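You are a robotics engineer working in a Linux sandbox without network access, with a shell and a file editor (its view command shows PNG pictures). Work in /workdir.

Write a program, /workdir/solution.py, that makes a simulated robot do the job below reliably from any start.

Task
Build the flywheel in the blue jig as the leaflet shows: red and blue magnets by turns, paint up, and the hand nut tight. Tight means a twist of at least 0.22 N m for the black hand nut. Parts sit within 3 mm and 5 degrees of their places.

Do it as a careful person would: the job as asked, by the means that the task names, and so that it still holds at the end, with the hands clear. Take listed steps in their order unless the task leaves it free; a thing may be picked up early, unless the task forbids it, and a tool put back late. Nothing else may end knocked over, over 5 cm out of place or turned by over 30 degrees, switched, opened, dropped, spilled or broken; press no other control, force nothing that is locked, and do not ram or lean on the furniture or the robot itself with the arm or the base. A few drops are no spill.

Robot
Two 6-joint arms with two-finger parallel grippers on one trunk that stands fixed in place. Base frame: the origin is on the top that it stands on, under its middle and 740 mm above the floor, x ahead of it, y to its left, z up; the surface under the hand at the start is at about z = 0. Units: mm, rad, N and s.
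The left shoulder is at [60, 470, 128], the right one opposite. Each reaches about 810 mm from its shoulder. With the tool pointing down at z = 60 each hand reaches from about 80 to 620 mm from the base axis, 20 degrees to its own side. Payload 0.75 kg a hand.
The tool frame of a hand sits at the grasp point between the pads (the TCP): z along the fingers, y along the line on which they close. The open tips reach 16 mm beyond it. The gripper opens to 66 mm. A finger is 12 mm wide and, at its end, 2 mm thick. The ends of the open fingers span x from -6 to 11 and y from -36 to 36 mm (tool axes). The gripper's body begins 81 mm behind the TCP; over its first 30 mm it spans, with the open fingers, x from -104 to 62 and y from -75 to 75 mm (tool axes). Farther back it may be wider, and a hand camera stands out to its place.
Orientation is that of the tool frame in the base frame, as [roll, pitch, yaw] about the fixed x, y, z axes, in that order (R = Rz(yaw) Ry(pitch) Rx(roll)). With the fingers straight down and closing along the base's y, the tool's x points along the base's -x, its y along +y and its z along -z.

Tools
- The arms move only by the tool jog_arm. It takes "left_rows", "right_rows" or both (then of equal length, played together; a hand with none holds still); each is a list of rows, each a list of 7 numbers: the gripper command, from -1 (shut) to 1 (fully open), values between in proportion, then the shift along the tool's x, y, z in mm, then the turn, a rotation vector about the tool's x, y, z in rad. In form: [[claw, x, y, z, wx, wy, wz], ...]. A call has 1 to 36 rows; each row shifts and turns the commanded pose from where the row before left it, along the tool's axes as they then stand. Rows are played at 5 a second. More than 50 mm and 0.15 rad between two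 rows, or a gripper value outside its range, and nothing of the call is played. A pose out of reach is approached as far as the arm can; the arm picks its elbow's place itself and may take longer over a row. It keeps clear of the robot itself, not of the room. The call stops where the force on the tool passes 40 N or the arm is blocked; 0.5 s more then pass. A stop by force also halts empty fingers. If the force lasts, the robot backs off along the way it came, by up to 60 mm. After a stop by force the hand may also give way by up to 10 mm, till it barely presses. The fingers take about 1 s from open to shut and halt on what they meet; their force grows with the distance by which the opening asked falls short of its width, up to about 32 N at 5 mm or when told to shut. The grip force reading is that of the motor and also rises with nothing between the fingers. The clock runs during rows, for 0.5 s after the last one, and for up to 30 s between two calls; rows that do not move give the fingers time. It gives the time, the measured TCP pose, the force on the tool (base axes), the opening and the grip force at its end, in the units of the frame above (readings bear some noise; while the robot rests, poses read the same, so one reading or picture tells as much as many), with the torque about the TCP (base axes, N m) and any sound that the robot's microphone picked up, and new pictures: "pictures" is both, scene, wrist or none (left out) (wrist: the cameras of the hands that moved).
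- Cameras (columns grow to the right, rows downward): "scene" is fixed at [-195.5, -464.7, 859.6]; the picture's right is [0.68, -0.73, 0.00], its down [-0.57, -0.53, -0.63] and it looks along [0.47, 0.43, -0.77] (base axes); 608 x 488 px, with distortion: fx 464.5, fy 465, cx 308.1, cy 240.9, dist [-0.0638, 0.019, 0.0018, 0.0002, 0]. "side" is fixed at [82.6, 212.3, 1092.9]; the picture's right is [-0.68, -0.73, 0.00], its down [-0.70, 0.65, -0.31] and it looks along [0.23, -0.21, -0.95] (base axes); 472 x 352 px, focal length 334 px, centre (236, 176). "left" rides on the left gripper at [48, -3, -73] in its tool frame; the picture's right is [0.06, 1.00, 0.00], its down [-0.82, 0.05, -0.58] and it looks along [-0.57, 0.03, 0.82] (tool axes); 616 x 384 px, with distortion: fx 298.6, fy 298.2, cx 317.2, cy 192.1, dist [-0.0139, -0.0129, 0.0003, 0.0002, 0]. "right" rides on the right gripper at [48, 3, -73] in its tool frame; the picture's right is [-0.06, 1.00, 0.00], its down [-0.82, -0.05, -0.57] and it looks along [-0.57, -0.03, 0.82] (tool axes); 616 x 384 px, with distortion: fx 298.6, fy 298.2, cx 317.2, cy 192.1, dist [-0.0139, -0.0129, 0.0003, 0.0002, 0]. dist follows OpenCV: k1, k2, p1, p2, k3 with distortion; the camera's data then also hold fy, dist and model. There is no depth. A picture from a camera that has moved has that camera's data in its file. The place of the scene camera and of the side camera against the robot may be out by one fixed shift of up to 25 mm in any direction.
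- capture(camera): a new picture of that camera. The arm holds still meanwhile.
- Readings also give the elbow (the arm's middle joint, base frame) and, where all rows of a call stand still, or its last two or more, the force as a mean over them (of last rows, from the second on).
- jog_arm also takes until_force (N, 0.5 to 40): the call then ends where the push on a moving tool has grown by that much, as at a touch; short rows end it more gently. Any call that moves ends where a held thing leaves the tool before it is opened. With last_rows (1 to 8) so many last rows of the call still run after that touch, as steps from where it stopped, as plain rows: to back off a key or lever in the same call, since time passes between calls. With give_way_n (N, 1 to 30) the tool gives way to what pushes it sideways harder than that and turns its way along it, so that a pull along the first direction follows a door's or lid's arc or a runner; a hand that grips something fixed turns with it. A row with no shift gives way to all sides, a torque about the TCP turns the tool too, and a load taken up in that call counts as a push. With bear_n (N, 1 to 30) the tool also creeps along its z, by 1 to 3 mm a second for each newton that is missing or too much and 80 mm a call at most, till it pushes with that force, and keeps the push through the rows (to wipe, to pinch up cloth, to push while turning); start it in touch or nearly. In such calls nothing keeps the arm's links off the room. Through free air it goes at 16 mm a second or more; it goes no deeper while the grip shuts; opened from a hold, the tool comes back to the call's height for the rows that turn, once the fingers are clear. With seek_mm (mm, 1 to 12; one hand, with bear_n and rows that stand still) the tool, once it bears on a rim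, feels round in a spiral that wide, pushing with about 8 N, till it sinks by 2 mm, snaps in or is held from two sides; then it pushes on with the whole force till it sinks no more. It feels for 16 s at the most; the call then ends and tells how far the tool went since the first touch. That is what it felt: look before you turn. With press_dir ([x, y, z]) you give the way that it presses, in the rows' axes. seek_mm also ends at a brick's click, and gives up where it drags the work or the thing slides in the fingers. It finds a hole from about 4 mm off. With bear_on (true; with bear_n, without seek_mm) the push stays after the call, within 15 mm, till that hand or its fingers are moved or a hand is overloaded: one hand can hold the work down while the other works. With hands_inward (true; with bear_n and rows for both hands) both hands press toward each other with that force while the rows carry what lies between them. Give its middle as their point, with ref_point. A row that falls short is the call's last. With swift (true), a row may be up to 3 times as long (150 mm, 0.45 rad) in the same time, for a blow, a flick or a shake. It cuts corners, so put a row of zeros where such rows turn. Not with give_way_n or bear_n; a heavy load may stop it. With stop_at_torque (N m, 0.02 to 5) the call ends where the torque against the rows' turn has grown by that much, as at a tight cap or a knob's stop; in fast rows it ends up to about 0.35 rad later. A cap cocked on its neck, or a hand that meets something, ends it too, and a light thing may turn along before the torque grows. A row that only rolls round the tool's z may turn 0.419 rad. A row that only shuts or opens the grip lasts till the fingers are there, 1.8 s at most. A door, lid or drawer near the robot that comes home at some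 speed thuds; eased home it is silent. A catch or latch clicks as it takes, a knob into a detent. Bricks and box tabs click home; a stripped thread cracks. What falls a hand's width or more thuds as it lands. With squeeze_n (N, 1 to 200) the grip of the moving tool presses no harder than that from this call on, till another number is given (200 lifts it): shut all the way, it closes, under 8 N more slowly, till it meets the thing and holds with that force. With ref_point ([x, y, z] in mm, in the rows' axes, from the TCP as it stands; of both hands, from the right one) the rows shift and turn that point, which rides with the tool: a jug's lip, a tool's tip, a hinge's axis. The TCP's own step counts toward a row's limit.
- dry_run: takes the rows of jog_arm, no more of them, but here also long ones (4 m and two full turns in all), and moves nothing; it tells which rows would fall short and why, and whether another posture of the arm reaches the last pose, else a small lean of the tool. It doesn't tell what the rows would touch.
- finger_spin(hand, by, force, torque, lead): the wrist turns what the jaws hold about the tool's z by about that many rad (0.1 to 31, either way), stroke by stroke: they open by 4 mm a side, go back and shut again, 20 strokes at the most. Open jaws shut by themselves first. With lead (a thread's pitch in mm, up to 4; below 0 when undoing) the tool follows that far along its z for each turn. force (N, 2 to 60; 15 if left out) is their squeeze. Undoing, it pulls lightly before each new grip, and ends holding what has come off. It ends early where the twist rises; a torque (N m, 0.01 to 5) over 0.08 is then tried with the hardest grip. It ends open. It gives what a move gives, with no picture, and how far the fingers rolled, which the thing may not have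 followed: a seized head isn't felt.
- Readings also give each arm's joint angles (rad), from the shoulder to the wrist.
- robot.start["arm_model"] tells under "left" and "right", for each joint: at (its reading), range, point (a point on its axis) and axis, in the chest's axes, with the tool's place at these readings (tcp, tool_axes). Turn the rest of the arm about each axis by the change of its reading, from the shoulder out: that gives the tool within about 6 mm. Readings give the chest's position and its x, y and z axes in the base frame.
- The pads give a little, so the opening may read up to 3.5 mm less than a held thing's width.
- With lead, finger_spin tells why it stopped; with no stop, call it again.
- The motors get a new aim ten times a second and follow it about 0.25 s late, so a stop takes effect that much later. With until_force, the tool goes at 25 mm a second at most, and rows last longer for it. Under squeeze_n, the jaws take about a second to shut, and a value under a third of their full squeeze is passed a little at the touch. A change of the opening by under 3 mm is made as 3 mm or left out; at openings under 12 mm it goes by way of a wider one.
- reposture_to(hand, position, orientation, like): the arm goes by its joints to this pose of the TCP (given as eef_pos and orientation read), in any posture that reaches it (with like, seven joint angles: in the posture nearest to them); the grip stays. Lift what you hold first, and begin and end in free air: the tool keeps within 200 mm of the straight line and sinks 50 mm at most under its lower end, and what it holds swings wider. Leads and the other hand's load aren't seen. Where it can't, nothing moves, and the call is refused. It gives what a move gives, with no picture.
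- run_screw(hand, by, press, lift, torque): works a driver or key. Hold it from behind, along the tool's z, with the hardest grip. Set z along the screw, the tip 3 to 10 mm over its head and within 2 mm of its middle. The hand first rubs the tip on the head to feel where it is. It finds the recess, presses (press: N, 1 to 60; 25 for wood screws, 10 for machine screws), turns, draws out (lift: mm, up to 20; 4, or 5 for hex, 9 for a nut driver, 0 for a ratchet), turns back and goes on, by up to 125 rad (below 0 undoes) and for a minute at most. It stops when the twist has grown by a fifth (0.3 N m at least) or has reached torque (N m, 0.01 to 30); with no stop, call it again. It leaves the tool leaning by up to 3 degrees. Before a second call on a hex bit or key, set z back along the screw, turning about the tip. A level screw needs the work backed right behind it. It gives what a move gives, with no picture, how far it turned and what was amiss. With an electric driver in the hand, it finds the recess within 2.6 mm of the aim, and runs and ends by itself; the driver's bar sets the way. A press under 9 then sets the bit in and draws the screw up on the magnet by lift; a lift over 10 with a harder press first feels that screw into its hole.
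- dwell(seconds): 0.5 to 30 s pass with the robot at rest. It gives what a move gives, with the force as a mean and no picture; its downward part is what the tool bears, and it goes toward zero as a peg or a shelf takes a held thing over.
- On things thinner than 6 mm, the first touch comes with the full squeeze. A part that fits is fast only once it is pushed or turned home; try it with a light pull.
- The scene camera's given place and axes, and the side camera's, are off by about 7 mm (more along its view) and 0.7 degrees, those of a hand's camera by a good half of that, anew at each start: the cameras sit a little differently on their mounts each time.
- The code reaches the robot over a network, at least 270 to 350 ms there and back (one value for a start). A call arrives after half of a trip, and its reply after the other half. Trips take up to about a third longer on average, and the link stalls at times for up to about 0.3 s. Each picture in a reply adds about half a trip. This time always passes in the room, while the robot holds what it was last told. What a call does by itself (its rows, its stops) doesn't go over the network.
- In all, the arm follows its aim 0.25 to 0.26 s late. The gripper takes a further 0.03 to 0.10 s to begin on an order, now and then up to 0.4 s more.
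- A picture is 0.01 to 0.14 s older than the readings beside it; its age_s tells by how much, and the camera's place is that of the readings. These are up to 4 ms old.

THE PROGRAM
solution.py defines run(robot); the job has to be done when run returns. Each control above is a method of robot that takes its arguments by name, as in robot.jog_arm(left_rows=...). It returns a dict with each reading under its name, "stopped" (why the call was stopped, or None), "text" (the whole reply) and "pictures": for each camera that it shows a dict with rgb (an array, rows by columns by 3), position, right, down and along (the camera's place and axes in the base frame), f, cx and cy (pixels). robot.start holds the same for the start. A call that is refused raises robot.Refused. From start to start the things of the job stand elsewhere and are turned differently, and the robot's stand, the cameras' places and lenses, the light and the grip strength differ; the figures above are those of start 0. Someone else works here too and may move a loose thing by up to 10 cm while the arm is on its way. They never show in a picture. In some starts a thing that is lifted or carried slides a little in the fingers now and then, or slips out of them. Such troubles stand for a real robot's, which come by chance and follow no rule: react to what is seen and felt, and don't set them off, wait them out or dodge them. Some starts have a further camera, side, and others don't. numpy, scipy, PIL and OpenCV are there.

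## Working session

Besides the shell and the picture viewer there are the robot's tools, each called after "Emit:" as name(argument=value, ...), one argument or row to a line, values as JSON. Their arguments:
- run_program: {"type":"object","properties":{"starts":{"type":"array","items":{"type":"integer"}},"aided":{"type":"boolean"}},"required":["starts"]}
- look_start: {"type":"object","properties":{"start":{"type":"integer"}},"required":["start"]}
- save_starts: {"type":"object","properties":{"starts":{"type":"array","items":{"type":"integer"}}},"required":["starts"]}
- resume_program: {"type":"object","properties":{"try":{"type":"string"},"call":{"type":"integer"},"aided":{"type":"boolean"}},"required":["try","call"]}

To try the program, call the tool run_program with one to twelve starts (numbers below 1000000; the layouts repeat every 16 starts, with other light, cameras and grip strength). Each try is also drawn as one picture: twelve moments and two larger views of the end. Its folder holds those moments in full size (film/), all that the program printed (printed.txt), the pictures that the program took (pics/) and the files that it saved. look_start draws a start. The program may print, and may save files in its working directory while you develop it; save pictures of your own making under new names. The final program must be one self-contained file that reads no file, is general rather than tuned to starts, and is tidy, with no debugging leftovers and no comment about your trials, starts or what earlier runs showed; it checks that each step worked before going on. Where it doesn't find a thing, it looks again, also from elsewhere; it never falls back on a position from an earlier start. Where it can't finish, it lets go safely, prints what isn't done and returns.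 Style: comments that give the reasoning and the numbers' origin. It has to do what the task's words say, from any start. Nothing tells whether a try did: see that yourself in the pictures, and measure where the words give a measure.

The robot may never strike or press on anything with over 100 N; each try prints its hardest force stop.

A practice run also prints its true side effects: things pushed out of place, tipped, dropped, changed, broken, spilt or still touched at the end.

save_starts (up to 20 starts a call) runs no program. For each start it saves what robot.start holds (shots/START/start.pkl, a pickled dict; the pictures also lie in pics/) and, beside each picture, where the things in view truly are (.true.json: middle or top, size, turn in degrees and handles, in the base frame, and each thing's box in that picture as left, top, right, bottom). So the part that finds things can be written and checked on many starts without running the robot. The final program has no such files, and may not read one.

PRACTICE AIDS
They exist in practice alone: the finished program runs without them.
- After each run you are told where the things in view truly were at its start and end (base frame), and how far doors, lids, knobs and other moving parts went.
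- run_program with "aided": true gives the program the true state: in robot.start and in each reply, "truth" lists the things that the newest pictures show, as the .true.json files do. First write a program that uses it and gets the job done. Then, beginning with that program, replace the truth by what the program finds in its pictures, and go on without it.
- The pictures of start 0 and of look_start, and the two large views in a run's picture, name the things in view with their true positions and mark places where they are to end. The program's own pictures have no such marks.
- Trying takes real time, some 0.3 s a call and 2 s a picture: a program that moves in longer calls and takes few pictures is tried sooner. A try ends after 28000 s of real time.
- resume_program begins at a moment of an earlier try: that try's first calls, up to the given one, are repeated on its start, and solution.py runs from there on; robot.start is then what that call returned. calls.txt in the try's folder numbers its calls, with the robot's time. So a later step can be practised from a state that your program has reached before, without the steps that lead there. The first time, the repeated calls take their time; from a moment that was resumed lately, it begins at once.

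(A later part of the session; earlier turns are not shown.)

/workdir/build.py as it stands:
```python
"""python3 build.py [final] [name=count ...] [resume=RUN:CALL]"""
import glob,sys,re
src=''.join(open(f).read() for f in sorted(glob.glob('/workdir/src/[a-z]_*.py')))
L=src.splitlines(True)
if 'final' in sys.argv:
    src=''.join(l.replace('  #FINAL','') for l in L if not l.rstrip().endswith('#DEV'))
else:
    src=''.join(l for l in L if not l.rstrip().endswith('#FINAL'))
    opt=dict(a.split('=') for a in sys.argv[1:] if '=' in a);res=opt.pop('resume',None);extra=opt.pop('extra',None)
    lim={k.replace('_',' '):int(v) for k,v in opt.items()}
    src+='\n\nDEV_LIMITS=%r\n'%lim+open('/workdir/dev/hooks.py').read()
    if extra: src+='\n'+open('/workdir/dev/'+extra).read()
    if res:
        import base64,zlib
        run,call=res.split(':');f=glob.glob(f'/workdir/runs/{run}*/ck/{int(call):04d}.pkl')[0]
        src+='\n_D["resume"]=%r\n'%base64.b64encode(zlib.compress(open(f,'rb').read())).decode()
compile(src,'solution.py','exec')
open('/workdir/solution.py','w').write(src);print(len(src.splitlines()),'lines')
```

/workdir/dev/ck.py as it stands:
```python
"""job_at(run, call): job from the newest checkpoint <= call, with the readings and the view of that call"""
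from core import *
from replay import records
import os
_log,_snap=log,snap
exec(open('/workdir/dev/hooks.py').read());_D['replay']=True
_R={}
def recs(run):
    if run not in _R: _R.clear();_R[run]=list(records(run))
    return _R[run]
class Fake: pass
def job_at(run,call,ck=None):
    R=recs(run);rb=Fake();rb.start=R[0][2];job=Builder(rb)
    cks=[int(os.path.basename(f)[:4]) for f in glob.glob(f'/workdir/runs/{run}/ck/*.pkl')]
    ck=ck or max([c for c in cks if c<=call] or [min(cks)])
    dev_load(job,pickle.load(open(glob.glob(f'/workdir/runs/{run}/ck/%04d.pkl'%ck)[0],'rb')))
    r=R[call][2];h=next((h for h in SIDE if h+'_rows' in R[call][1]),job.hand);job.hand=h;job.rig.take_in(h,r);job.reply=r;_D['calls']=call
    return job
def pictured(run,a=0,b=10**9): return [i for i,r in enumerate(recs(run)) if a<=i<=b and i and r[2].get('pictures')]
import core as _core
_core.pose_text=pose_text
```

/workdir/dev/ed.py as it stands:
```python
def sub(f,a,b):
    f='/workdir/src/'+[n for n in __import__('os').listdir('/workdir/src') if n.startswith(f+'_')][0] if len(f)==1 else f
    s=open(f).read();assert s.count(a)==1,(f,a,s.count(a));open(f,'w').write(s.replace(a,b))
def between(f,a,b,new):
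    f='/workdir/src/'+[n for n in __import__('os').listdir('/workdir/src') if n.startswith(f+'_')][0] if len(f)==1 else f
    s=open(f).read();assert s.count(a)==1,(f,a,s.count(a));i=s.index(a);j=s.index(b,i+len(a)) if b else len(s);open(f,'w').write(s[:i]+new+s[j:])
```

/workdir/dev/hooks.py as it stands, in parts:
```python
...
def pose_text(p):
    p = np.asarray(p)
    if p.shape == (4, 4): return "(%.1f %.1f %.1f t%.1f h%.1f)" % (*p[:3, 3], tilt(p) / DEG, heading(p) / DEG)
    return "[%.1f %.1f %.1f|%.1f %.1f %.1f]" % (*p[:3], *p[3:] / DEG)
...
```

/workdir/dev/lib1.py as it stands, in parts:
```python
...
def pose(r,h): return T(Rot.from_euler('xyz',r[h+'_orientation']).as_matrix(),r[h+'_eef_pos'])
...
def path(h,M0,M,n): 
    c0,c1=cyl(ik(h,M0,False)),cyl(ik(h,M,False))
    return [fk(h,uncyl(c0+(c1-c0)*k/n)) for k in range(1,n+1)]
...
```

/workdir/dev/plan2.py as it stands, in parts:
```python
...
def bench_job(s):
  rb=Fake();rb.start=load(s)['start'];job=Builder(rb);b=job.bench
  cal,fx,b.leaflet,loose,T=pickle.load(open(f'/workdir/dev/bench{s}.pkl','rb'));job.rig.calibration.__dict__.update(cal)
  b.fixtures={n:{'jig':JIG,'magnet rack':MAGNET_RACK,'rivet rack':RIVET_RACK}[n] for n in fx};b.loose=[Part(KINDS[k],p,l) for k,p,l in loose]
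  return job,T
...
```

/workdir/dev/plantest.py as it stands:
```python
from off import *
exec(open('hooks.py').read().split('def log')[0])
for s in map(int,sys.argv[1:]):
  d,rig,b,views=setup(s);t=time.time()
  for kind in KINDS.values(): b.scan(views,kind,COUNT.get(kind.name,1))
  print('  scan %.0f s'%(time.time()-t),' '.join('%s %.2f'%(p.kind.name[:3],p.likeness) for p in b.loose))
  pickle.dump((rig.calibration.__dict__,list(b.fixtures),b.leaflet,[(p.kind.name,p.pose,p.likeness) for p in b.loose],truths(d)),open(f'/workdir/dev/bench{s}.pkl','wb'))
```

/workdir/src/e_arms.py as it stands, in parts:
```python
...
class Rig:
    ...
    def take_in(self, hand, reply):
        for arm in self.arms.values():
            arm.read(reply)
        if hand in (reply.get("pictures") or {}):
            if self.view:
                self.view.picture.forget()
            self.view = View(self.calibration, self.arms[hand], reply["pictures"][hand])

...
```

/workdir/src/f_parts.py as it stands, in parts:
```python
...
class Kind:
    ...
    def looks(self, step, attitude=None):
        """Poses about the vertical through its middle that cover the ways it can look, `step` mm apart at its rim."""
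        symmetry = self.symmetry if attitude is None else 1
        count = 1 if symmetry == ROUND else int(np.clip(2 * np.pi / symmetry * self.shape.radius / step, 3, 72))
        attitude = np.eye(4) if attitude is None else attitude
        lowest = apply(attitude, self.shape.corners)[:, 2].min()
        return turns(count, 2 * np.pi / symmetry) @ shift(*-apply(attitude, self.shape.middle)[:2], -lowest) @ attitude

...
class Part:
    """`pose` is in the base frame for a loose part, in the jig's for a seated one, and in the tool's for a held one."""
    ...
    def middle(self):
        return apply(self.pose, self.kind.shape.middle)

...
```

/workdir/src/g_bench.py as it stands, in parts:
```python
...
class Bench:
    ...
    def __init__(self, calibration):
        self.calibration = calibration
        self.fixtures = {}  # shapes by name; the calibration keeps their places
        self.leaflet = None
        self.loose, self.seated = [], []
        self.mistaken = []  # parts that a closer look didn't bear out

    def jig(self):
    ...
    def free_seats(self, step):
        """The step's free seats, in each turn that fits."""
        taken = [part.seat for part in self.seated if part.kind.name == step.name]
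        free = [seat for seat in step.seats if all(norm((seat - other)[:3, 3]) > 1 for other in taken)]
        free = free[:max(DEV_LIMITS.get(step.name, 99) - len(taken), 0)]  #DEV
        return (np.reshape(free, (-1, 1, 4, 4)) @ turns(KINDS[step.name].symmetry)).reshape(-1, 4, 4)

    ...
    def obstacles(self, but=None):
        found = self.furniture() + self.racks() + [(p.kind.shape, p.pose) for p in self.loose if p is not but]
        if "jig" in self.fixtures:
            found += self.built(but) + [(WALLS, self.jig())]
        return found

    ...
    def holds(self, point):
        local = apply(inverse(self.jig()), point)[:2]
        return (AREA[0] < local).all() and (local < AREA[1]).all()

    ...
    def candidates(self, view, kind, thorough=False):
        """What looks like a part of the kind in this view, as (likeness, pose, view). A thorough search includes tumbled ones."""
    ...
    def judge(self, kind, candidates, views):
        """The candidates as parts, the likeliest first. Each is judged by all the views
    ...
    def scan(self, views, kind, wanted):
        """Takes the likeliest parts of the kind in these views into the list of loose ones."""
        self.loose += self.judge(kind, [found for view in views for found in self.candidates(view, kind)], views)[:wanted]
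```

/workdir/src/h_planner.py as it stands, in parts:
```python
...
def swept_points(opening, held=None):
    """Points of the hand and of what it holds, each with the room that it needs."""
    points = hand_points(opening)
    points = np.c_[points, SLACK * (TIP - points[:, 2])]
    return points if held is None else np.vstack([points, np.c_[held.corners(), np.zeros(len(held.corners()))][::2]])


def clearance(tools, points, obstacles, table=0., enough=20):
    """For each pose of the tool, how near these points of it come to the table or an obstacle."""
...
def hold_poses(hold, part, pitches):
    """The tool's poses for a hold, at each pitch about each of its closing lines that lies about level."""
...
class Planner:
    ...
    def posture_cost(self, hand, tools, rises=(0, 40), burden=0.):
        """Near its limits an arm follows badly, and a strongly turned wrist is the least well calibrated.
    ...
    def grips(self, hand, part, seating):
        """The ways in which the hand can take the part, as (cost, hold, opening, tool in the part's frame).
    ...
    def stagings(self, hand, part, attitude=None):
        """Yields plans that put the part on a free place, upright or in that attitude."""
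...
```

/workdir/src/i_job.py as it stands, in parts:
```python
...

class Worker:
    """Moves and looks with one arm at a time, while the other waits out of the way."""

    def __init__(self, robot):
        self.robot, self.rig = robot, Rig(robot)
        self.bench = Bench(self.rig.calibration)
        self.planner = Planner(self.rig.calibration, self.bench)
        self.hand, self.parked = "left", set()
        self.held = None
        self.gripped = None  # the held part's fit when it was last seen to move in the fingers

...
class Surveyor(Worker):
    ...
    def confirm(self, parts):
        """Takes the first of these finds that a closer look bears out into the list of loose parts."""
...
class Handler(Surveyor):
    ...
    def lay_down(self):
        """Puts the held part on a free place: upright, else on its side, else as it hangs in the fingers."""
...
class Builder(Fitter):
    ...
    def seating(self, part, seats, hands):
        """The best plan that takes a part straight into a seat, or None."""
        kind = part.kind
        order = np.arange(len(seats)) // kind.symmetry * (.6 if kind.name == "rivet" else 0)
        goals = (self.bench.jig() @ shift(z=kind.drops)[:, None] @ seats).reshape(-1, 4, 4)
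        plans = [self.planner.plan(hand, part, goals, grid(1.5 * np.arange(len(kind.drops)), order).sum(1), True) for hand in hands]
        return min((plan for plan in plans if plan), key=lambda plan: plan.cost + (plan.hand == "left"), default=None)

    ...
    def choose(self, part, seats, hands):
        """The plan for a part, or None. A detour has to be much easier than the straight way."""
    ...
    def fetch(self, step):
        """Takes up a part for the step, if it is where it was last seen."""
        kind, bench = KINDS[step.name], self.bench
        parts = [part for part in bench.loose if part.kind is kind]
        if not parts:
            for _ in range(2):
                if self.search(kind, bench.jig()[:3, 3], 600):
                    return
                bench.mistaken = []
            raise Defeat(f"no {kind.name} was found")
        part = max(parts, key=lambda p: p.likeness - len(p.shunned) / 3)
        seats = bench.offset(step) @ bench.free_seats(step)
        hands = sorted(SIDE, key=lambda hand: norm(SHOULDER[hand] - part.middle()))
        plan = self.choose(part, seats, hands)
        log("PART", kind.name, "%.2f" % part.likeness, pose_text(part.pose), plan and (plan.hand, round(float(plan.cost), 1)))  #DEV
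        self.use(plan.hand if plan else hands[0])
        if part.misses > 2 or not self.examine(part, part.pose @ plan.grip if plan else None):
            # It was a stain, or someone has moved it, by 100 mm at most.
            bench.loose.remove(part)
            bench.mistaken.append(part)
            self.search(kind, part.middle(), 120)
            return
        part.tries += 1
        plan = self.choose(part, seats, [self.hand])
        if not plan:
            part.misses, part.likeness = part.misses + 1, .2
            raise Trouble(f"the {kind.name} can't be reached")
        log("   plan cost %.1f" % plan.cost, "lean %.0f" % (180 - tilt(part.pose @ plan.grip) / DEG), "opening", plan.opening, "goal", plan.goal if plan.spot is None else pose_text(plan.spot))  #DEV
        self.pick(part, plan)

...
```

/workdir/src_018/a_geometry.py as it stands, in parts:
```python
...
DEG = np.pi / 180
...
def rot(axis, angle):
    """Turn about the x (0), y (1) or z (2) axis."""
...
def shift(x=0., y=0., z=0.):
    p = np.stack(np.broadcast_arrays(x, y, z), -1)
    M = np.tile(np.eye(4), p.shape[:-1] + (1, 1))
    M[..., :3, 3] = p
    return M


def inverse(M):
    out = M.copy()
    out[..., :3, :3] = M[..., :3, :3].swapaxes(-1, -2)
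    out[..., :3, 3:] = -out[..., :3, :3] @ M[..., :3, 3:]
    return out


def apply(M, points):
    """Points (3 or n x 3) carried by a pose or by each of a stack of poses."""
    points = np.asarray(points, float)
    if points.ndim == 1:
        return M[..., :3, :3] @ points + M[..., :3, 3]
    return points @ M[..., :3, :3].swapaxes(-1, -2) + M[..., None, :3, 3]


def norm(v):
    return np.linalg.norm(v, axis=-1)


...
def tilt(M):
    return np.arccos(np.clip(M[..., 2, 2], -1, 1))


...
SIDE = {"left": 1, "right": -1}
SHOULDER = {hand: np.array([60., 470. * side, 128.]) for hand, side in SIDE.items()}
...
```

```bash
cd /workdir/dev; export OMP_NUM_THREADS=1; cat plan2.py; ls bench*.pkl | tr '\n' ' '; sed -n 1,200p fuzz.py | cut -c1-200 | head -70
```

```text
"""plans on the benches stored by plantest.py"""
from off import *
exec(open('hooks.py').read().split('def log')[0])
def bench_job(s):
  rb=Fake();rb.start=load(s)['start'];job=Builder(rb);b=job.bench
  cal,fx,b.leaflet,loose,T=pickle.load(open(f'/workdir/dev/bench{s}.pkl','rb'));job.rig.calibration.__dict__.update(cal)
  b.fixtures={n:{'jig':JIG,'magnet rack':MAGNET_RACK,'rivet rack':RIVET_RACK}[n] for n in fx};b.loose=[Part(KINDS[k],p,l) for k,p,l in loose]
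  return job,T
if __name__=='__main__':
 for s in map(int,sys.argv[1:]):
  job,T=bench_job(s);b=job.bench;rig=job.rig;print(s,pose_text(b.jig()))
  for step in STEPS:
    kind=KINDS[step.name]
    for part in [p for p in b.loose if p.kind is kind]:
        t=time.time();seats=b.free_seats(step)
        plan=job.choose(part,seats,sorted(SIDE,key=lambda hand:norm(SHOULDER[hand]-part.middle())));k=0
        if not plan: print('  NO PLAN',kind.name,'%.2f'%part.likeness,pose_text(part.pose));b.loose.remove(part)
        else:
          t1=time.time();spot=plan.spot;msg=''
          job.hand=plan.hand;park=shift(*SHOULDER[job.hand][:2])@shift(240,0,200)@downward(0,0)
          v=job.planner.view_pose(plan.hand,part.middle()[None],125+kind.shape.radius,part.pose@plan.grip,part)
          try: job.planner.route(plan.hand,park,v,swept_points(66));job.planner.route(plan.hand,v,shift(z=30)@part.pose@plan.grip,swept_points(66))
          except Exception as e: msg='VIEW '+str(e)
          b.loose.remove(part);goal=(b.jig()@shift(z=kind.hover)@seats[plan.goal] if spot is None else spot)@plan.grip
          try: path=job.planner.route(plan.hand,shift(z=28)@part.pose@plan.grip,goal,swept_points(plan.hold.width,Part(kind,inverse(plan.grip))));top=apply(rig.calibration.tool(plan.hand,path[5:-5])@inverse(plan.grip),(0,0,0))[:,2].min()
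          except Trouble: top=-1
          if plan.cost>4.5 or spot is not None or top<0 or top>110 or msg: print(' ',kind.name,'%.2f'%part.likeness,pose_text(part.pose),plan.hand,'cost %.1f lean %.0f'%(plan.cost,180-tilt(part.pose@plan.grip)/DEG),plan.opening,'' if spot is None else 'STAGE','level %.0f'%top,msg)
          k=plan.goal if spot is None else 0
        p=Part(kind,seats[k],seat=seats[k]);b.seated.append(p)
bench0.pkl bench1.pkl bench10.pkl bench11.pkl bench12.pkl bench13.pkl bench14.pkl bench15.pkl bench2.pkl bench3.pkl bench4.pkl bench5.pkl bench6.pkl bench7.pkl bench8.pkl bench9.pkl """fuzz.py SEED SECONDS: runs the job against a dummy robot with random outcomes, to find crashes"""
from plan2 import *
import traceback,random,collections
from replay import records
seed,T=int(sys.argv[1]),float(sys.argv[2]);rnd=random.Random(seed)
def dev_checkpoint(*a): pass
def dev_trouble(t): TR[str(t)]+=1
def log_parts(*a): pass
TR=collections.Counter()
import core;core.__dict__.update(dev_checkpoint=dev_checkpoint,dev_trouble=dev_trouble,log_parts=log_parts,pose_text=pose_text)
PICS=[]
for i,(n,k,r) in enumerate(records('014_start8')):
    if i and r.get('pictures') and i%6==0: PICS.append(next(iter(r['pictures'].values())))
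class Out(BaseException): pass
class Dummy:
    class Refused(Exception): pass
    def __init__(s,start): s.start=start;s.r={k:v for k,v in start.items() if k!='pictures'};s.n=0;s.cmd={h:read_pose(start,h) for h in SIDE}
    def jog_arm(s,pictures=None,stop_at_torque=None,**kw):
        s.n+=1
        if s.n>s.limit or time.time()>END: raise Out
        (k,rows),=kw.items();h=k[:-5];assert 1<=len(rows)<=36
        for row in rows:
            assert np.isfinite(row).all() and norm(np.array(row[1:4]))<=50 and (norm(np.array(row[4:]))<=.15 or norm(np.array(row[4:6]))==0 and abs(row[6])<.419),row
            s.cmd[h]=s.cmd[h]@nudged(np.eye(4),np.array(row[1:]))
        arm=job.rig.arms[h];q=solve_joints(h,s.cmd[h]);sag,play=arm.yielding(q);M=forward(h,q+sag-getattr(arm,'way',0)*play)
        r=dict(s.r);r[h+'_eef_pos']=M[:3,3];r[h+'_orientation']=Rotation.from_matrix(M[:3,:3]).as_euler('xyz');w=(rows[-1][0]+1)*33
        if w==0:
            f=sys._getframe();hold=job.held and job.held.hold
            while f and not hold: hold=f.f_locals.get('hold') if f.f_code.co_name=='closes_on' else None;f=f.f_back
            w=hold.width-1 if hold and rnd.random()>BAD/2 else 0
        r[h+'_grip_width']=w;r[h+'_moment']=[0,0,rnd.choice([0,.3,.6])];r['stopped']=None
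        if stop_at_torque and rnd.random()<.2: r['stopped']='torque'
        elif rnd.random()<BAD/10: r['stopped']='force';s.cmd[h]=M
        s.r=dict(r);r['pictures']={h:rnd.choice(PICS)} if pictures else {}
        return r
_refine,_slide=Sighting.refine,Sighting.slide
def refine(s,pose,sigma,prior=None,tolerances=FINE):
    fit=_refine(s,pose,sigma,prior,tolerances[:1]);fit.pose=pose
    if rnd.random()>BAD: fit.support,fit.seen=.9,.9
    return fit
def slide(s,pose,reach):
    l,p=_slide(s,pose,reach) if rnd.random()<.02 else (.1,pose)
    return (.7 if LUCK[0] else l),pose
_search=Sighting.search
def search(s,poses,reach,keep=1):
    LUCK[0]=rnd.random()>BAD;return _search(s,list(poses)[:3],reach,keep)
Sighting.refine,Sighting.slide,Sighting.search=refine,slide,search;LUCK=[True]
hit=set()
def tracer(frame,event,arg):
    if not frame.f_code.co_filename.endswith(('i_job.py','g_bench.py','h_planner.py')): return None
    def line(frame,event,arg): hit.add((frame.f_code.co_filename,frame.f_lineno));return line
    return line
sys.settrace(tracer)
END=time.time()+T;ALL=list(STEPS);seen=set()
while time.time()<END:
    s=rnd.randrange(16);job,_=bench_job(s);job.robot=job.rig.robot=rb=Dummy(load(s)['start']);BAD=rnd.choice([0,.1,.3,.6]);rb.limit=70
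    k=rnd.choice(list(range(9))+[8,8]);b=job.bench
    for step in ALL[:k]:
        b.loose=[p for p in b.loose if p.kind.name!=step.name];b.seated+=[Part(KINDS[step.name],x,seat=x,checked=True,firm=True) for x in step.seats]
    try:
        try: job.build();print('built',s,k,BAD,rb.n)
        except Defeat as e: print('defeat',s,k,BAD,e,job.missing())
        except Out: pass
        rb.limit+=30;job.finish()
    except Out: pass
    except Exception:
        t=traceback.format_exc()
        if t[-300:] not in seen: seen.add(t[-300:]);print(t[-1500:])
sys.settrace(None);print(TR)
pickle.dump(hit,open(f'/tmp/hit{seed}.pkl','wb'))
```

```bash
cd /workdir/dev; export OMP_NUM_THREADS=1; sed -i 's/seats\[plan.goal\] if spot/seats[plan.goal%len(seats)] if spot/; s/k=plan.goal if spot/k=plan.goal%len(seats) if spot/' plan2.py; sed -i "s/r\['stopped'\]=None/r['stopped']=None;r['text']=''/" fuzz.py; time python3 plan2.py $(seq 0 15) 2>&1 | cut -c1-150
```

```text
0 (322.6 6.1 0.0 t0.0 h-0.1)
  blue magnet 0.55 (184.5 -240.7 -0.0 t0.0 h-100.8) right cost 3.9 lean 30 16.2  level 114 
1 (275.1 -145.0 0.0 t0.0 h-0.7)
  blue magnet 0.26 (160.5 -359.0 -0.0 t0.0 h-172.8) right cost 4.7 lean 10 42.7 STAGE level 48 
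2 (312.3 -191.4 0.0 t0.0 h-0.2)
  cage 0.51 (236.3 175.0 -0.0 t0.0 h39.4) right cost 2.4 lean 20 12  level 126 
  blue magnet 0.52 (191.5 -475.4 -0.0 t0.0 h-129.6) right cost 13.3 lean 33 16.6 STAGE level 79 
3 (213.4 9.7 0.0 t0.0 h0.0)
  NO PLAN rivet 0.48 (493.6 246.6 -0.0 t0.0 h0.0)
4 (322.5 11.7 0.0 t0.0 h0.4)
  NO PLAN rivet 0.42 (549.8 65.8 -0.0 t0.0 h0.0)
  blue magnet 0.62 (466.1 -233.5 -0.0 t0.0 h-100.8) right cost 0.0 lean 0 16.2 STAGE level 48 
  nut 0.47 (551.5 -279.3 -0.0 t0.0 h30.0) right cost 0.8 lean 10 44.5 STAGE level 46 
5 (277.1 9.2 0.0 t0.0 h-0.6)
  rivet 0.63 (30.7 -94.6 -0.0 t0.0 h0.0) right cost 1.6 lean 20 21 STAGE level 68 
6 (330.0 -195.7 0.0 t0.0 h-0.7)
7 (272.7 58.1 0.0 t0.0 h-0.4)
  red magnet 0.59 (369.7 -105.2 5.0 t0.0 h-28.8) right cost 0.4 lean 0 16.2 STAGE level 48 
  blue magnet 0.27 (208.4 -214.4 -0.0 t0.0 h-72.0) right cost 0.5 lean 0 16.2 STAGE level 48 
  nut 0.45 (518.4 -198.1 -0.0 t0.0 h45.0) right cost 0.5 lean 0 44.5 STAGE level 47 
8 (320.3 10.8 0.0 t0.0 h-0.1)
9 (332.3 -103.2 0.0 t0.0 h-1.7)
  cup 0.35 (375.3 339.1 -0.5 t0.0 h60.0) left cost 0.5 lean 0 13.3 STAGE level 47 
10 (323.0 -89.3 0.0 t0.0 h0.2)
  rivet 0.57 (660.3 -289.5 -0.0 t0.0 h0.0) right cost 3.3 lean 30 21 STAGE level 57 
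11 (323.4 -90.9 0.0 t0.0 h-0.1)
12 (325.9 -92.5 0.0 t0.0 h-0.4)
  cup 0.57 (269.8 133.5 -0.5 t0.0 h45.0) left cost 1.3 lean 0 13.3 STAGE level 47 
13 (320.1 -40.6 0.0 t0.0 h0.1)
14 (322.9 -43.9 0.0 t0.0 h-0.3)
  nut 0.49 (660.5 -377.7 -0.0 t0.0 h0.0) right cost 1.8 lean 20 44.5 STAGE level 92 
15 (266.8 59.5 0.0 t0.0 h0.7)
  bar 0.58 (601.1 -248.4 -0.0 t0.0 h98.7) right cost 6.4 lean 14 34.5 STAGE level 46 
  nut 0.40 (497.4 -252.9 -0.0 t0.0 h45.0) right cost 0.9 lean 0 44.5 STAGE level 102 
real	0m54.202s
user	0m53.667s
sys	0m0.242s
```

```bash
cd /workdir/dev; export OMP_NUM_THREADS=1; python3 - <<'E'
from plan2 import *
for s,xy in ((3,(493,246)),(4,(549,65))):
    job,T=bench_job(s);b=job.bench
    for step in STEPS[:2]: b.seated+=[Part(KINDS[step.name],x,seat=x) for x in step.seats]
    b.loose=[p for p in b.loose if p.kind.name not in('cup','hub')]
    part=min(b.loose,key=lambda p:norm(p.pose[:2,3]-xy));seats=b.free_seats(STEPS[2])
    print([(p.kind.name,pose_text(p.pose)) for p in b.loose if norm(p.middle()-part.middle())<90],[(t['name'],t['centre']) for t in T if norm(np.array(t['centre'])-part.middle())<90] if isinstance(T,list) else '')
    for hand in SIDE: print(hand,len(job.planner.grips(hand,part,False)),[round(p.cost,1) for p in job.planner.stagings(hand,part)])
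    for k in range(6):
        print(k,[(h,(lambda p:p and (round(float(p.cost),1),int(p.goal)//24))(job.seating(Part(part.kind,shift(330,-260)),seats[24*k:24*k+24],[h]))) for h in SIDE])
E
```

```text
[('rivet', '(493.6 246.6 -0.0 t0.0 h0.0)')] []
left 0 []
right 0 []
0 [('left', None), ('right', (0.0, 0))]
1 [('left', None), ('right', (0.3, 0))]
2 [('left', None), ('right', (0.0, 0))]
3 [('left', None), ('right', (0.3, 0))]
4 [('left', None), ('right', (0.1, 0))]
5 [('left', None), ('right', (0.2, 0))]
[('rivet', '(549.8 65.8 -0.0 t0.0 h0.0)')] []
left 0 []
right 0 []
0 [('left', None), ('right', (0.8, 0))]
1 [('left', None), ('right', (0.3, 0))]
2 [('left', None), ('right', (0.8, 0))]
3 [('left', None), ('right', (0.3, 0))]
4 [('left', None), ('right', (0.1, 0))]
5 [('left', None), ('right', (0.1, 0))]
```

```bash
cd /workdir/dev; export OMP_NUM_THREADS=1; python3 - <<'E'
from plan2 import *
for s,xy in ((3,(493,246)),(4,(549,65))):
    job,T=bench_job(s);b=job.bench
    print(s,'leaflet',b.leaflet is not None and pose_text(b.leaflet))
    print([(pose_text(p.pose),round(float(p.likeness),2)) for p in b.loose if p.kind.name=='rivet'])
    print(type(T),[ (t['centre']) for t in (T if isinstance(T,list) else sum(T.values(),[])) if 'rivet' in str(t)[:30]][:12] if not isinstance(T,dict) else {k:v for k,v in T.items() if 'rivet' in str(k)})
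E
cat off.py | head -40
```

```text
3 leaflet (436.4 32.0 2.1 t0.8 h-2.4)
[('(80.9 -279.1 -0.0 t0.0 h0.0)', 0.7), ('(64.7 -227.7 -0.0 t0.0 h0.0)', 0.58), ('(315.5 -384.4 -0.0 t0.0 h0.0)', 0.55), ('(182.0 -101.3 -0.0 t0.0 h0.0)', 0.53), ('(116.1 -355.9 -0.0 t0.0 h0.0)', 0.49), ('(493.6 246.6 -0.0 t0.0 h0.0)', 0.48)]
<class 'list'> [[189.0, -101.0, 11.0], [85.0, -278.0, 11.0], [571.0, -220.0, 11.0], [320.0, -384.0, 11.0], [71.0, -228.0, 11.0], [121.0, -355.0, 11.0]]
4 leaflet (536.6 -0.3 2.3 t0.4 h-4.7)
[('(175.3 54.4 -0.0 t0.0 h0.0)', 0.66), ('(481.1 -293.1 -0.0 t0.0 h0.0)', 0.55), ('(547.3 -339.3 -0.0 t0.0 h0.0)', 0.5), ('(292.1 -387.3 -0.0 t0.0 h0.0)', 0.49), ('(579.9 -374.4 -0.0 t0.0 h0.0)', 0.44), ('(549.8 65.8 -0.0 t0.0 h0.0)', 0.42)]
<class 'list'> [[285.0, -389.0, 11.0], [268.0, -144.0, 16.0], [474.0, -293.0, 11.0], [574.0, -378.0, 11.0], [542.0, -342.0, 11.0], [176.0, 53.0, 11.0]]
from core import *
NAMES={'flywheel cup':'cup','flywheel hub':'hub','steel rivet':'rivet','magnet cage':'cage','red magnet':'red magnet','blue magnet':'blue magnet','magnet liner':'liner','clamp bar':'bar','hand nut':'nut','black hand nut':'nut'}
COUNT={'rivet':6,'red magnet':4,'blue magnet':4}
class Fake: pass
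def truths(d):
    T={}
    for r in [d['start']]+d['log']:
        for t in r.get('truth',[]): T[(t['name'],tuple(t['centre']))]=t
    return list(T.values())
def setup(s):
    d=load(s);rb=Fake();rb.start=d['start'];rig=Rig(rb);b=Bench(rig.calibration)
    for h in SIDE: assert rig.place_camera(h,d['start']['pictures'][h])
    sup,pose=b.spot_jig(Picture(d['start']['pictures']['scene']));print(s,'jig from scene %.2f'%sup,pose[:2,3],heading(pose)/DEG)
    b.add_fixture('jig',JIG,pose)
    views=[]
    for r in d['log']:
        if r['tag']=='odd': continue
        a=rig.arms[r['hand']];a.read(r);views.append(View(rig.calibration,a,r['pictures'][r['hand']]));views[-1].tag=r['tag']
    jv=[v for v in views if v.tag=='jig'];k=min(2,len(jv)-1);jv=jv[k:]+jv[:k]
    n=[b.measure(v,'jig') for v in jv+[v for v in views if v.tag!='jig']]
    right=[v for v in views if v.hand=='right'];b.find_leaflet(right)
    for name,shape in(('magnet rack',MAGNET_RACK),('rivet rack',RIVET_RACK)):
        b.find_rack(right,name,shape)
        if name in b.fixtures: n+=[b.measure(v,name) for v in right]
    rig.calibration.fix('jig')
    for v in views: v.picture.forget()
    print('  ',sum(n),'fits',[(inverse(b.jig())@p)[:2,3].round(1) for _,p in b.racks()+b.furniture()[-1:]])
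    return d,rig,b,views
if __name__=='__main__':
  for s in map(int,sys.argv[1:]):
    t=time.time();d,rig,b,views=setup(s);t1=time.time();T=truths(d)
    for kind in KINDS.values():
        n=COUNT.get(kind.name,1);got=b.scan(views,kind,n+3);tt=[x for x in T if NAMES[x['name']]==kind.name];out=[]
        b.loose=[p for p in b.loose if not any(p is g for g in got[n:])]
        for p in got:
            e=min([norm(p.middle()[:2]-x['centre'][:2]) for x in tt],default=-1)
            out.append('%.2f'%p.likeness+('' if 0<=e<15 else '?' if e<0 else '!(%d,%d)'%tuple(p.middle()[:2])))
        miss=[(x['centre'],x['tilt']) for x in tt if not any(norm(p.middle()[:2]-x['centre'][:2])<15 for p in got)]
        print('   ',kind.name,*out,'MISSED %s'%miss if miss else '',end=';')
    print('\n   time %.1f %.1f'%(t1-t,time.time()-t1))
```

```bash
cd /workdir/dev; export OMP_NUM_THREADS=1; cat sv.py | cut -c1-220
```

```text
"""sv.py RUNGLOB: survey finds against the truth"""
import sys,glob,re,pickle,numpy as np
from replay import records
N={'flywheel cup':'cup','flywheel hub':'hub','steel rivet':'rivet','magnet cage':'cage','red magnet':'red magnet','blue magnet':'blue magnet','magnet liner':'liner','clamp bar':'bar','hand nut':'nut','black hand nut':'nu
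for d in sorted(glob.glob('/workdir/runs/'+sys.argv[1])):
    T={}
    for i,(n,k,r) in enumerate(records(d.split('/')[-1])):
        if i>28: break
        for t in r.get('truth') or []: T[(t['name'],tuple(t['centre']))]=t
    P=[(m[1],float(m[2]),np.array([float(m[3]),float(m[4])])) for m in re.finditer(r'  part ([a-z ]+) ([\d.]+) \((\S+) (\S+)',open(d+'/out.txt').read())]
    out=[]
    for t in T.values():
        if t['name'] in N and not any(k==N[t['name']] and np.linalg.norm(p-t['centre'][:2])<22 for k,l,p in P): out.append('MISSED %s %s t%s'%(N[t['name']],t['centre'],t['tilt']))
    for k,l,p in P:
        if not any(N.get(t['name'])==k and np.linalg.norm(p-t['centre'][:2])<22 for t in T.values()): out.append('?%s %.2f %s'%(k,l,p.round()))
    print(d[-8:],len(P),'; '.join(out))
```

```bash
cd /workdir/dev; export OMP_NUM_THREADS=1; cat > rescan.py <<'E'
"""rescan.py RUNGLOB [kinds]: the survey's scan anew, against the truth"""
from ck import *
N={'flywheel cup':'cup','flywheel hub':'hub','steel rivet':'rivet','magnet cage':'cage','red magnet':'red magnet','blue magnet':'blue magnet','magnet liner':'liner','clamp bar':'bar','hand nut':'nut','black hand nut':'nut'}
def survey_views(nm):
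    first=min(int(os.path.basename(f)[:4]) for f in glob.glob(f'/workdir/runs/{nm}/ck/*.pkl'));job=job_at(nm,first);R=recs(nm);views=[];T={}
    for i in range(first+1):
        r=R[i][2]
        for t in r.get('truth') or []: T[(t['name'],tuple(t['centre']))]=t
        for h in SIDE:
            if i and h in (r.get('pictures') or {}): job.rig.take_in(h,r);views.append(job.rig.view)
    return job,views,list(T.values())
if __name__=='__main__':
  for run in sorted(glob.glob('/workdir/runs/'+sys.argv[1])):
    nm=os.path.basename(run);job,views,T=survey_views(nm);b=job.bench;kinds=sys.argv[2:] or list(KINDS)
    order=list(KINDS);b.loose=[p for p in b.loose if p.kind.name not in kinds];out=[]
    for name in kinds:
        kind=KINDS[name];n=sum(len(s.seats) for s in STEPS if s.name==name);tt=[t for t in T if N.get(t['name'])==name]
        got=b.judge(kind,[f for v in views for f in b.candidates(v,kind)],views);b.loose+=got[:n]
        out.append(name+':')
        for p in got[:n+5]: out.append('%.2f'%p.likeness+('' if any(norm(p.middle()[:2]-t['centre'][:2])<20 for t in tt) else '!(%d,%d)'%tuple(p.middle()[:2])))
        out+=['MISSED %s t%s'%(t['centre'],t['tilt']) for t in tt if not any(norm(p.middle()[:2]-t['centre'][:2])<20 for p in got)]
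    print(nm[9:],len(views),*out,flush=True)
E
time python3 rescan.py '018_*' rivet
```

```text
100 29 rivet: 0.70 0.67 0.66 0.64 0.52 0.45 0.42!(273,-299) 0.40!(282,-342) 0.38!(400,-196) 0.35!(400,-151) 0.34!(345,128)
101 29 rivet: 0.73 0.66 0.64 0.59 0.56 0.39!(311,457) 0.39!(217,-152) 0.38!(485,-210) 0.37!(235,-343) 0.36!(498,-213) 0.35
102 29 rivet: 0.71 0.67 0.66 0.65 0.63 0.62 0.47!(428,-386) 0.43!(246,-433) 0.39!(513,-118)
103 26 rivet: 0.68 0.67 0.66 0.65 0.61 0.50 0.48!(503,128) 0.45!(193,-201) 0.38!(194,-213)
104 26 rivet: 0.70 0.64 0.60 0.56 0.54 0.50 0.39!(260,-151) 0.39!(395,-197) 0.37!(423,-228) 0.36!(274,-296) 0.33!(551,-197)
109 29 rivet: 0.70 0.67 0.67 0.66 0.65 0.65 0.45!(558,42) 0.44!(209,-260) 0.42!(554,62) 0.39!(552,172) 0.38!(552,-221)
110 28 rivet: 0.62 0.61 0.61 0.59 0.54 0.46 0.42!(398,-330) 0.39!(535,129) 0.38!(662,194) 0.37!(533,94)
111 28 rivet: 0.67 0.65 0.63 0.62 0.60 0.58 0.48!(185,-183) 0.47!(186,-170) 0.44!(491,128) 0.44!(193,-143) 0.40!(498,200)
96 28 rivet: 0.73 0.71 0.65 0.63 0.58 0.51!(242,-230) 0.51 0.49!(554,91) 0.46!(281,-290) 0.43!(356,-136) 0.43!(265,-155)
97 30 rivet: 0.73 0.72 0.65 0.63 0.62 0.62 0.44!(191,-360) 0.42!(235,-438)
98 29 rivet: 0.71 0.67 0.65 0.62 0.61 0.51!(262,-336) 0.50 0.46!(276,-533) 0.45!(238,-421) 0.44!(538,-162) 0.44!(340,-359)
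99 31 rivet: 0.68 0.68 0.67 0.66 0.62 0.49!(446,134) 0.45 0.44!(438,105) 0.43!(442,-47) 0.42!(437,271) 0.42!(438,-136)
real	0m39.848s
user	0m36.922s
sys	0m2.166s
```

```bash
cd /workdir/dev; export OMP_NUM_THREADS=1; python3 - <<'E'
from ed import *
sub('g','''        self.mistaken = []  # parts that a closer look didn't bear out
''','''        self.doubtful = {name: [] for name in KINDS}  # finds that came next in the survey
        self.mistaken = []  # parts that a closer look didn't bear out
''')
between('g','        self.loose += self.judge(kind, [found for view',None,'''        parts = self.judge(kind, [found for view in views for found in self.candidates(view, kind)], views)
        self.loose += parts[:wanted]
        self.doubtful[kind.name] = parts[wanted:2 * wanted + 1]
''')
sub('i','''        if not parts:
            for _ in range(2):''','''        if not parts and bench.doubtful[kind.name]:
            part = bench.doubtful[kind.name].pop(0)
            self.use(nearer_hands(part.middle())[0])
            self.confirm([part])
            return
        if not parts:
            for _ in range(2):''')
sub('i','''        hands = sorted(SIDE, key=lambda hand: norm(SHOULDER[hand] - part.middle()))
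''','''        hands = nearer_hands(part.middle())
''')
sub('i','''

class Worker:''','''

def nearer_hands(point):
    return sorted(SIDE, key=lambda hand: norm(SHOULDER[hand] - point))


class Worker:''')
E
grep -n "def dev_save\|def dev_load\|def dev_checkpoint" -A9 hooks.py | cut -c1-260; cat > hops.py <<'E'
"""hops.py KIND N SEED: plans for tumbled parts at random places, with ideal execution"""
from plan2 import *
import random
name,N=sys.argv[1],int(sys.argv[2]);rnd=random.Random(int(sys.argv[3]));kind=KINDS[name];k=[s.name for s in STEPS].index(name);step=STEPS[k]
def trial(job,part,last):
    b=job.bench;trace=[];b.loose.append(part);seats=b.free_seats(step)
    if last: seats=seats[-kind.symmetry:]
    for hop in range(5):
        plan=job.choose(part,seats,nearer_hands(part.middle()))
        if not plan: return trace+['NONE']
        b.loose.remove(part);held=Part(kind,inverse(plan.grip),hold=plan.hold,tries=part.tries+1);job.hand=plan.hand;job.held=held
        p2=job.choose(held,seats,[plan.hand])
        if p2 and p2.spot is None: return trace+['%s seat %.1f lean %.0f'%(plan.hand[0],plan.cost,180-tilt(job.aim(b.jig()@seats[p2.goal%len(seats)]))/DEG)]
        if p2: spot=p2.spot
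        else:
            job.put_down=lambda pose:pose
            spot=job.lay_down()
        trace.append('%s %.1f t%.0f'%(plan.hand[0],plan.cost,tilt(spot)/DEG));part=Part(kind,spot,tries=held.tries);b.loose.append(part)
    return trace+['LOOP']
for n in range(N):
    s=rnd.randrange(16);job,_=bench_job(s);b=job.bench
    for st in STEPS[:k]: b.loose=[p for p in b.loose if p.kind.name!=st.name];b.seated+=[Part(KINDS[st.name],x,seat=x) for x in st.seats]
    while True:
        at=apply(b.jig(),(rnd.uniform(-250,250),rnd.uniform(-420,100),0));att=rnd.choice(kind.tumbled[:-1]*3+kind.tumbled[-1:])
        pose=shift(*at)@rot(2,rnd.uniform(0,6.3))@kind.looks(99,att)[0]
        if clearance(shift(*at)[None],np.zeros((1,4)),b.obstacles(),-99)[0]>kind.shape.radius-3 and 140<norm((at-SHOULDER['right'])[:2])<600: break
    t=time.time();r=trial(job,Part(kind,pose),n%2)
    print(s,pose_text(pose),'d%.0f room %.0f'%(norm((at-SHOULDER['right'])[:2]),clearance(shift(*at)[None],np.zeros((1,4)),[o for o in b.obstacles() if o[1] is not pose],-99,99)[0]),'|'.join(r),'%.0fs'%(time.time()-t),flush=True)
E
time python3 hops.py rivet 24 1
```

```text
55:def dev_checkpoint(job, troubled):
56-    if _D['t'] > DEV_LIMITS.get('time', 1e9): raise Defeat('dev: time')
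57-    if troubled or _D['replay']: return
58-    os.makedirs('ck', exist_ok=True)
59-    try: pickle.dump(_state(job), open('ck/%04d.pkl' % _D['calls'], 'wb'))
60-    except Exception as e: log('no checkpoint', e)
61:def dev_load(job, s):
62-    def part(d):
63-        k = KINDS[d['kind']]; p = Part(k, None); p.__dict__.update(d); p.kind = k; p.hold = None if d['hold'] is None else k.holds[d['hold']]; return p
64-    job.rig.calibration.__dict__.update(s['cal']); _D['calls'] = s['calls']
65-    for h, a in job.rig.arms.items(): a.__dict__.update(s['arms'][h])
66-    job.bench.fixtures = {n: {'jig': JIG, 'magnet rack': MAGNET_RACK, 'rivet rack': RIVET_RACK}[n] for n in s['fixtures']}
67-    job.bench.leaflet = s['leaflet']
68-    for k, v in s['lists'].items(): setattr(job.bench, k, [part(d) for d in v])
69-    job.held = s['held'] and part(s['held']); job.__dict__.update(s['job'])
70-    if s.get('gripped'): job.gripped = Fit(None); job.gripped.__dict__.update(s['gripped'])
4 (456.4 -406.3 22.0 t180.0 h0.0) d402 room 54 r 1.5 t180|r 1.5 t180|r 1.5 t180|r 1.5 t180|r 1.5 t180|LOOP 36s
7 (34.4 -78.6 22.0 t180.0 h0.0) d392 room 34 r 5.8 t180|l 1.4 t180|l 1.4 t180|l 1.4 t180|l 1.4 t180|LOOP 57s
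13 (433.2 -186.1 22.0 t180.0 h0.0) d469 room 11 r 1.9 t180|r 1.5 t180|r 1.5 t180|r 1.5 t180|r 1.5 t180|LOOP 40s
7 (480.3 -157.0 2.3 t80.0 h67.1) d533 room 15 r 3.5 t80|l 1.9 t80|l 2.0 t80|l 2.0 t80|l 2.0 t80|LOOP 4s
9 (135.6 -344.5 22.0 t180.0 h0.0) d146 room 29 r 1.8 t180|r 1.4 t180|r 1.4 t180|r 1.4 t180|r 1.4 t180|LOOP 30s
6 (230.3 -308.9 22.0 t180.0 h0.0) d234 room 23 r 1.6 t180|r 1.6 t180|r 1.6 t180|r 1.6 t180|r 1.6 t180|LOOP 24s
12 (367.6 -484.1 2.3 t80.0 h-91.5) d308 room 38 r 5.8 t0|r seat 0.0 lean 0 1s
12 (230.4 -70.6 22.0 t180.0 h0.0) d434 room 16 r 1.6 t180|r 1.4 t180|r 1.4 t180|r 1.4 t180|r 1.4 t180|LOOP 30s
5 (443.9 -288.8 2.3 t80.0 h-16.2) d433 room 30 r 5.7 t0|r seat 0.0 lean 0 1s
11 (310.6 -378.0 2.3 t80.0 h138.5) d262 room 25 r 6.1 t0|r seat 0.1 lean 0 1s
4 (332.6 -116.3 22.0 t180.0 h0.0) d447 room 10 r 2.1 t180|r 1.4 t180|r 1.4 t180|r 1.4 t180|r 1.4 t180|LOOP 34s
15 (297.7 -38.8 2.3 t80.0 h165.4) d490 room 16 NONE 2s
0 (553.8 -380.8 2.3 t80.0 h163.5) d492 room 35 r 8.5 t0|r seat 0.4 lean 0 1s
8 (200.4 -361.0 2.3 t80.0 h124.3) d179 room 53 r 6.9 t0|r seat 0.1 lean 0 1s
2 (145.6 -240.5 2.3 t80.0 h160.9) d245 room 52 r 5.6 t0|r seat 0.0 lean 0 2s
13 (512.3 -311.1 2.3 t80.0 h112.0) d479 room 48 r 6.1 t0|r seat 0.1 lean 0 1s
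9 (440.8 -318.2 2.3 t80.0 h47.1) d420 room 16 r 6.5 t0|r seat 0.0 lean 0 2s
1 (467.9 -68.3 2.3 t80.0 h136.4) d572 room 21 l 5.5 t0|r seat 0.1 lean 0 1s
11 (482.0 -237.6 2.3 t80.0 h23.6) d493 room 31 r 1.7 t80|r 1.4 t80|r 1.4 t80|r 1.4 t80|r 1.4 t80|LOOP 2s
1 (192.1 -412.6 22.0 t180.0 h0.0) d144 room 27 r 1.8 t180|r 1.4 t180|r 1.4 t180|r 1.4 t180|r 1.4 t180|LOOP 26s
3 (349.3 13.4 2.3 t80.0 h41.4) d574 room 64 l 3.9 t80|l 5.1 t80|l 5.1 t80|l 5.1 t80|l 5.1 t80|LOOP 4s
12 (102.8 -221.7 2.3 t80.0 h-16.3) d251 room 12 NONE 1s
11 (529.0 -220.5 2.3 t80.0 h165.2) d523 room 24 r 6.4 t0|r seat 0.0 lean 0 2s
8 (464.5 -311.8 22.0 t180.0 h0.0) d434 room 34 r 1.5 t180|l 1.5 t180|l 1.4 t180|l 1.4 t180|l 1.4 t180|LOOP 34s
real	5m37.741s
user	5m28.394s
sys	0m6.766s
```

```bash
cd /workdir/dev; export OMP_NUM_THREADS=1; python3 - <<'E'
from plan2 import *
kind=KINDS['rivet'];job,_=bench_job(11);b=job.bench
for st in STEPS[:2]: b.loose=[p for p in b.loose if p.kind.name!=st.name];b.seated+=[Part(KINDS[st.name],x,seat=x) for x in st.seats]
part=Part(kind,shift(482,-237.6,2.3)@rot(2,23.6*DEG)@rot(1,80*DEG));b.loose.append(part);seats=b.free_seats(STEPS[2])
for hop in range(2):
    print(pose_text(part.pose),[round(p.cost,1) for p in job.planner.stagings('right',part)])
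    print(sorted((round(180-tilt(G)/DEG),round(180-tilt(part.pose@G)/DEG),round(float(c),1),round((part.pose@G)[2,0],1)) for c,h,o,G in job.planner.grips('right',part,False))[:8])
    plan=job.choose(part,seats,['right']);b.loose.remove(part);print(pose_text(plan.spot))
    held=Part(kind,inverse(plan.grip),hold=plan.hold);job.held=held;job.hand='right';job.put_down=lambda p:p;part=Part(kind,job.lay_down());b.loose.append(part)
tools=hold_poses(kind.holds[0],part,np.arange(-50,51,4)*DEG)
for T in tools:
    G=inverse(part.pose)@T
    if 180-tilt(G)/DEG<48: print(round(180-tilt(T)/DEG),T[:3,0],job.planner.posture_cost('right',T[None]),clearance(T[None],swept_points(21),[],table=-3),clearance(T[None],swept_points(21),b.obstacles(),table=-300))
E
```

```text
(482.0 -237.6 2.3 t80.0 h23.6) []
[(90, 10, 0.2, np.float64(-0.2)), (94, 14, 0.3, np.float64(-0.2)), (98, 18, 0.5, np.float64(-0.3)), (102, 22, 0.8, np.float64(-0.4)), (106, 26, 1.2, np.float64(-0.4)), (106, 26, 3.4, np.float64(0.4)), (110, 30, 2.1, np.float64(-0.5)), (114, 34, 3.6, np.float64(-0.6))]
(163.1 -134.3 2.3 t80.0 h20.0)
(163.1 -134.3 2.3 t80.0 h20.0) []
[(58, 22, 3.2, np.float64(-0.4)), (62, 18, 0.9, np.float64(-0.3)), (66, 14, 0.6, np.float64(-0.2)), (70, 10, 0.2, np.float64(0.2)), (70, 10, 0.5, np.float64(-0.2)), (74, 6, 0.1, np.float64(0.1)), (74, 6, 0.4, np.float64(-0.1)), (78, 2, 0.1, np.float64(0.0))]
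(163.1 -134.3 2.3 t80.0 h20.0)
34 [-0.78 -0.28  0.56] [0.05] [4.21] [-12.44]
38 [-0.74 -0.27  0.62] [0.06] [4.21] [-18.55]
42 [-0.7  -0.25  0.67] [0.07] [1.01] [-14.59]
46 [-0.65 -0.24  0.72] [0.07] [-11.27] [-20.05]
50 [-0.6  -0.22  0.77] [0.08] [-24.1] [-14.97]
50 [ 0.6   0.22 -0.77] [0.42] [4.21] [-13.12]
46 [ 0.65  0.24 -0.72] [0.41] [4.21] [-9.79]
42 [ 0.7   0.25 -0.67] [0.4] [4.21] [-9.51]
38 [ 0.74  0.27 -0.62] [0.39] [4.21] [-7.67]
34 [ 0.78  0.28 -0.56] [0.38] [4.21] [-3.98]
```

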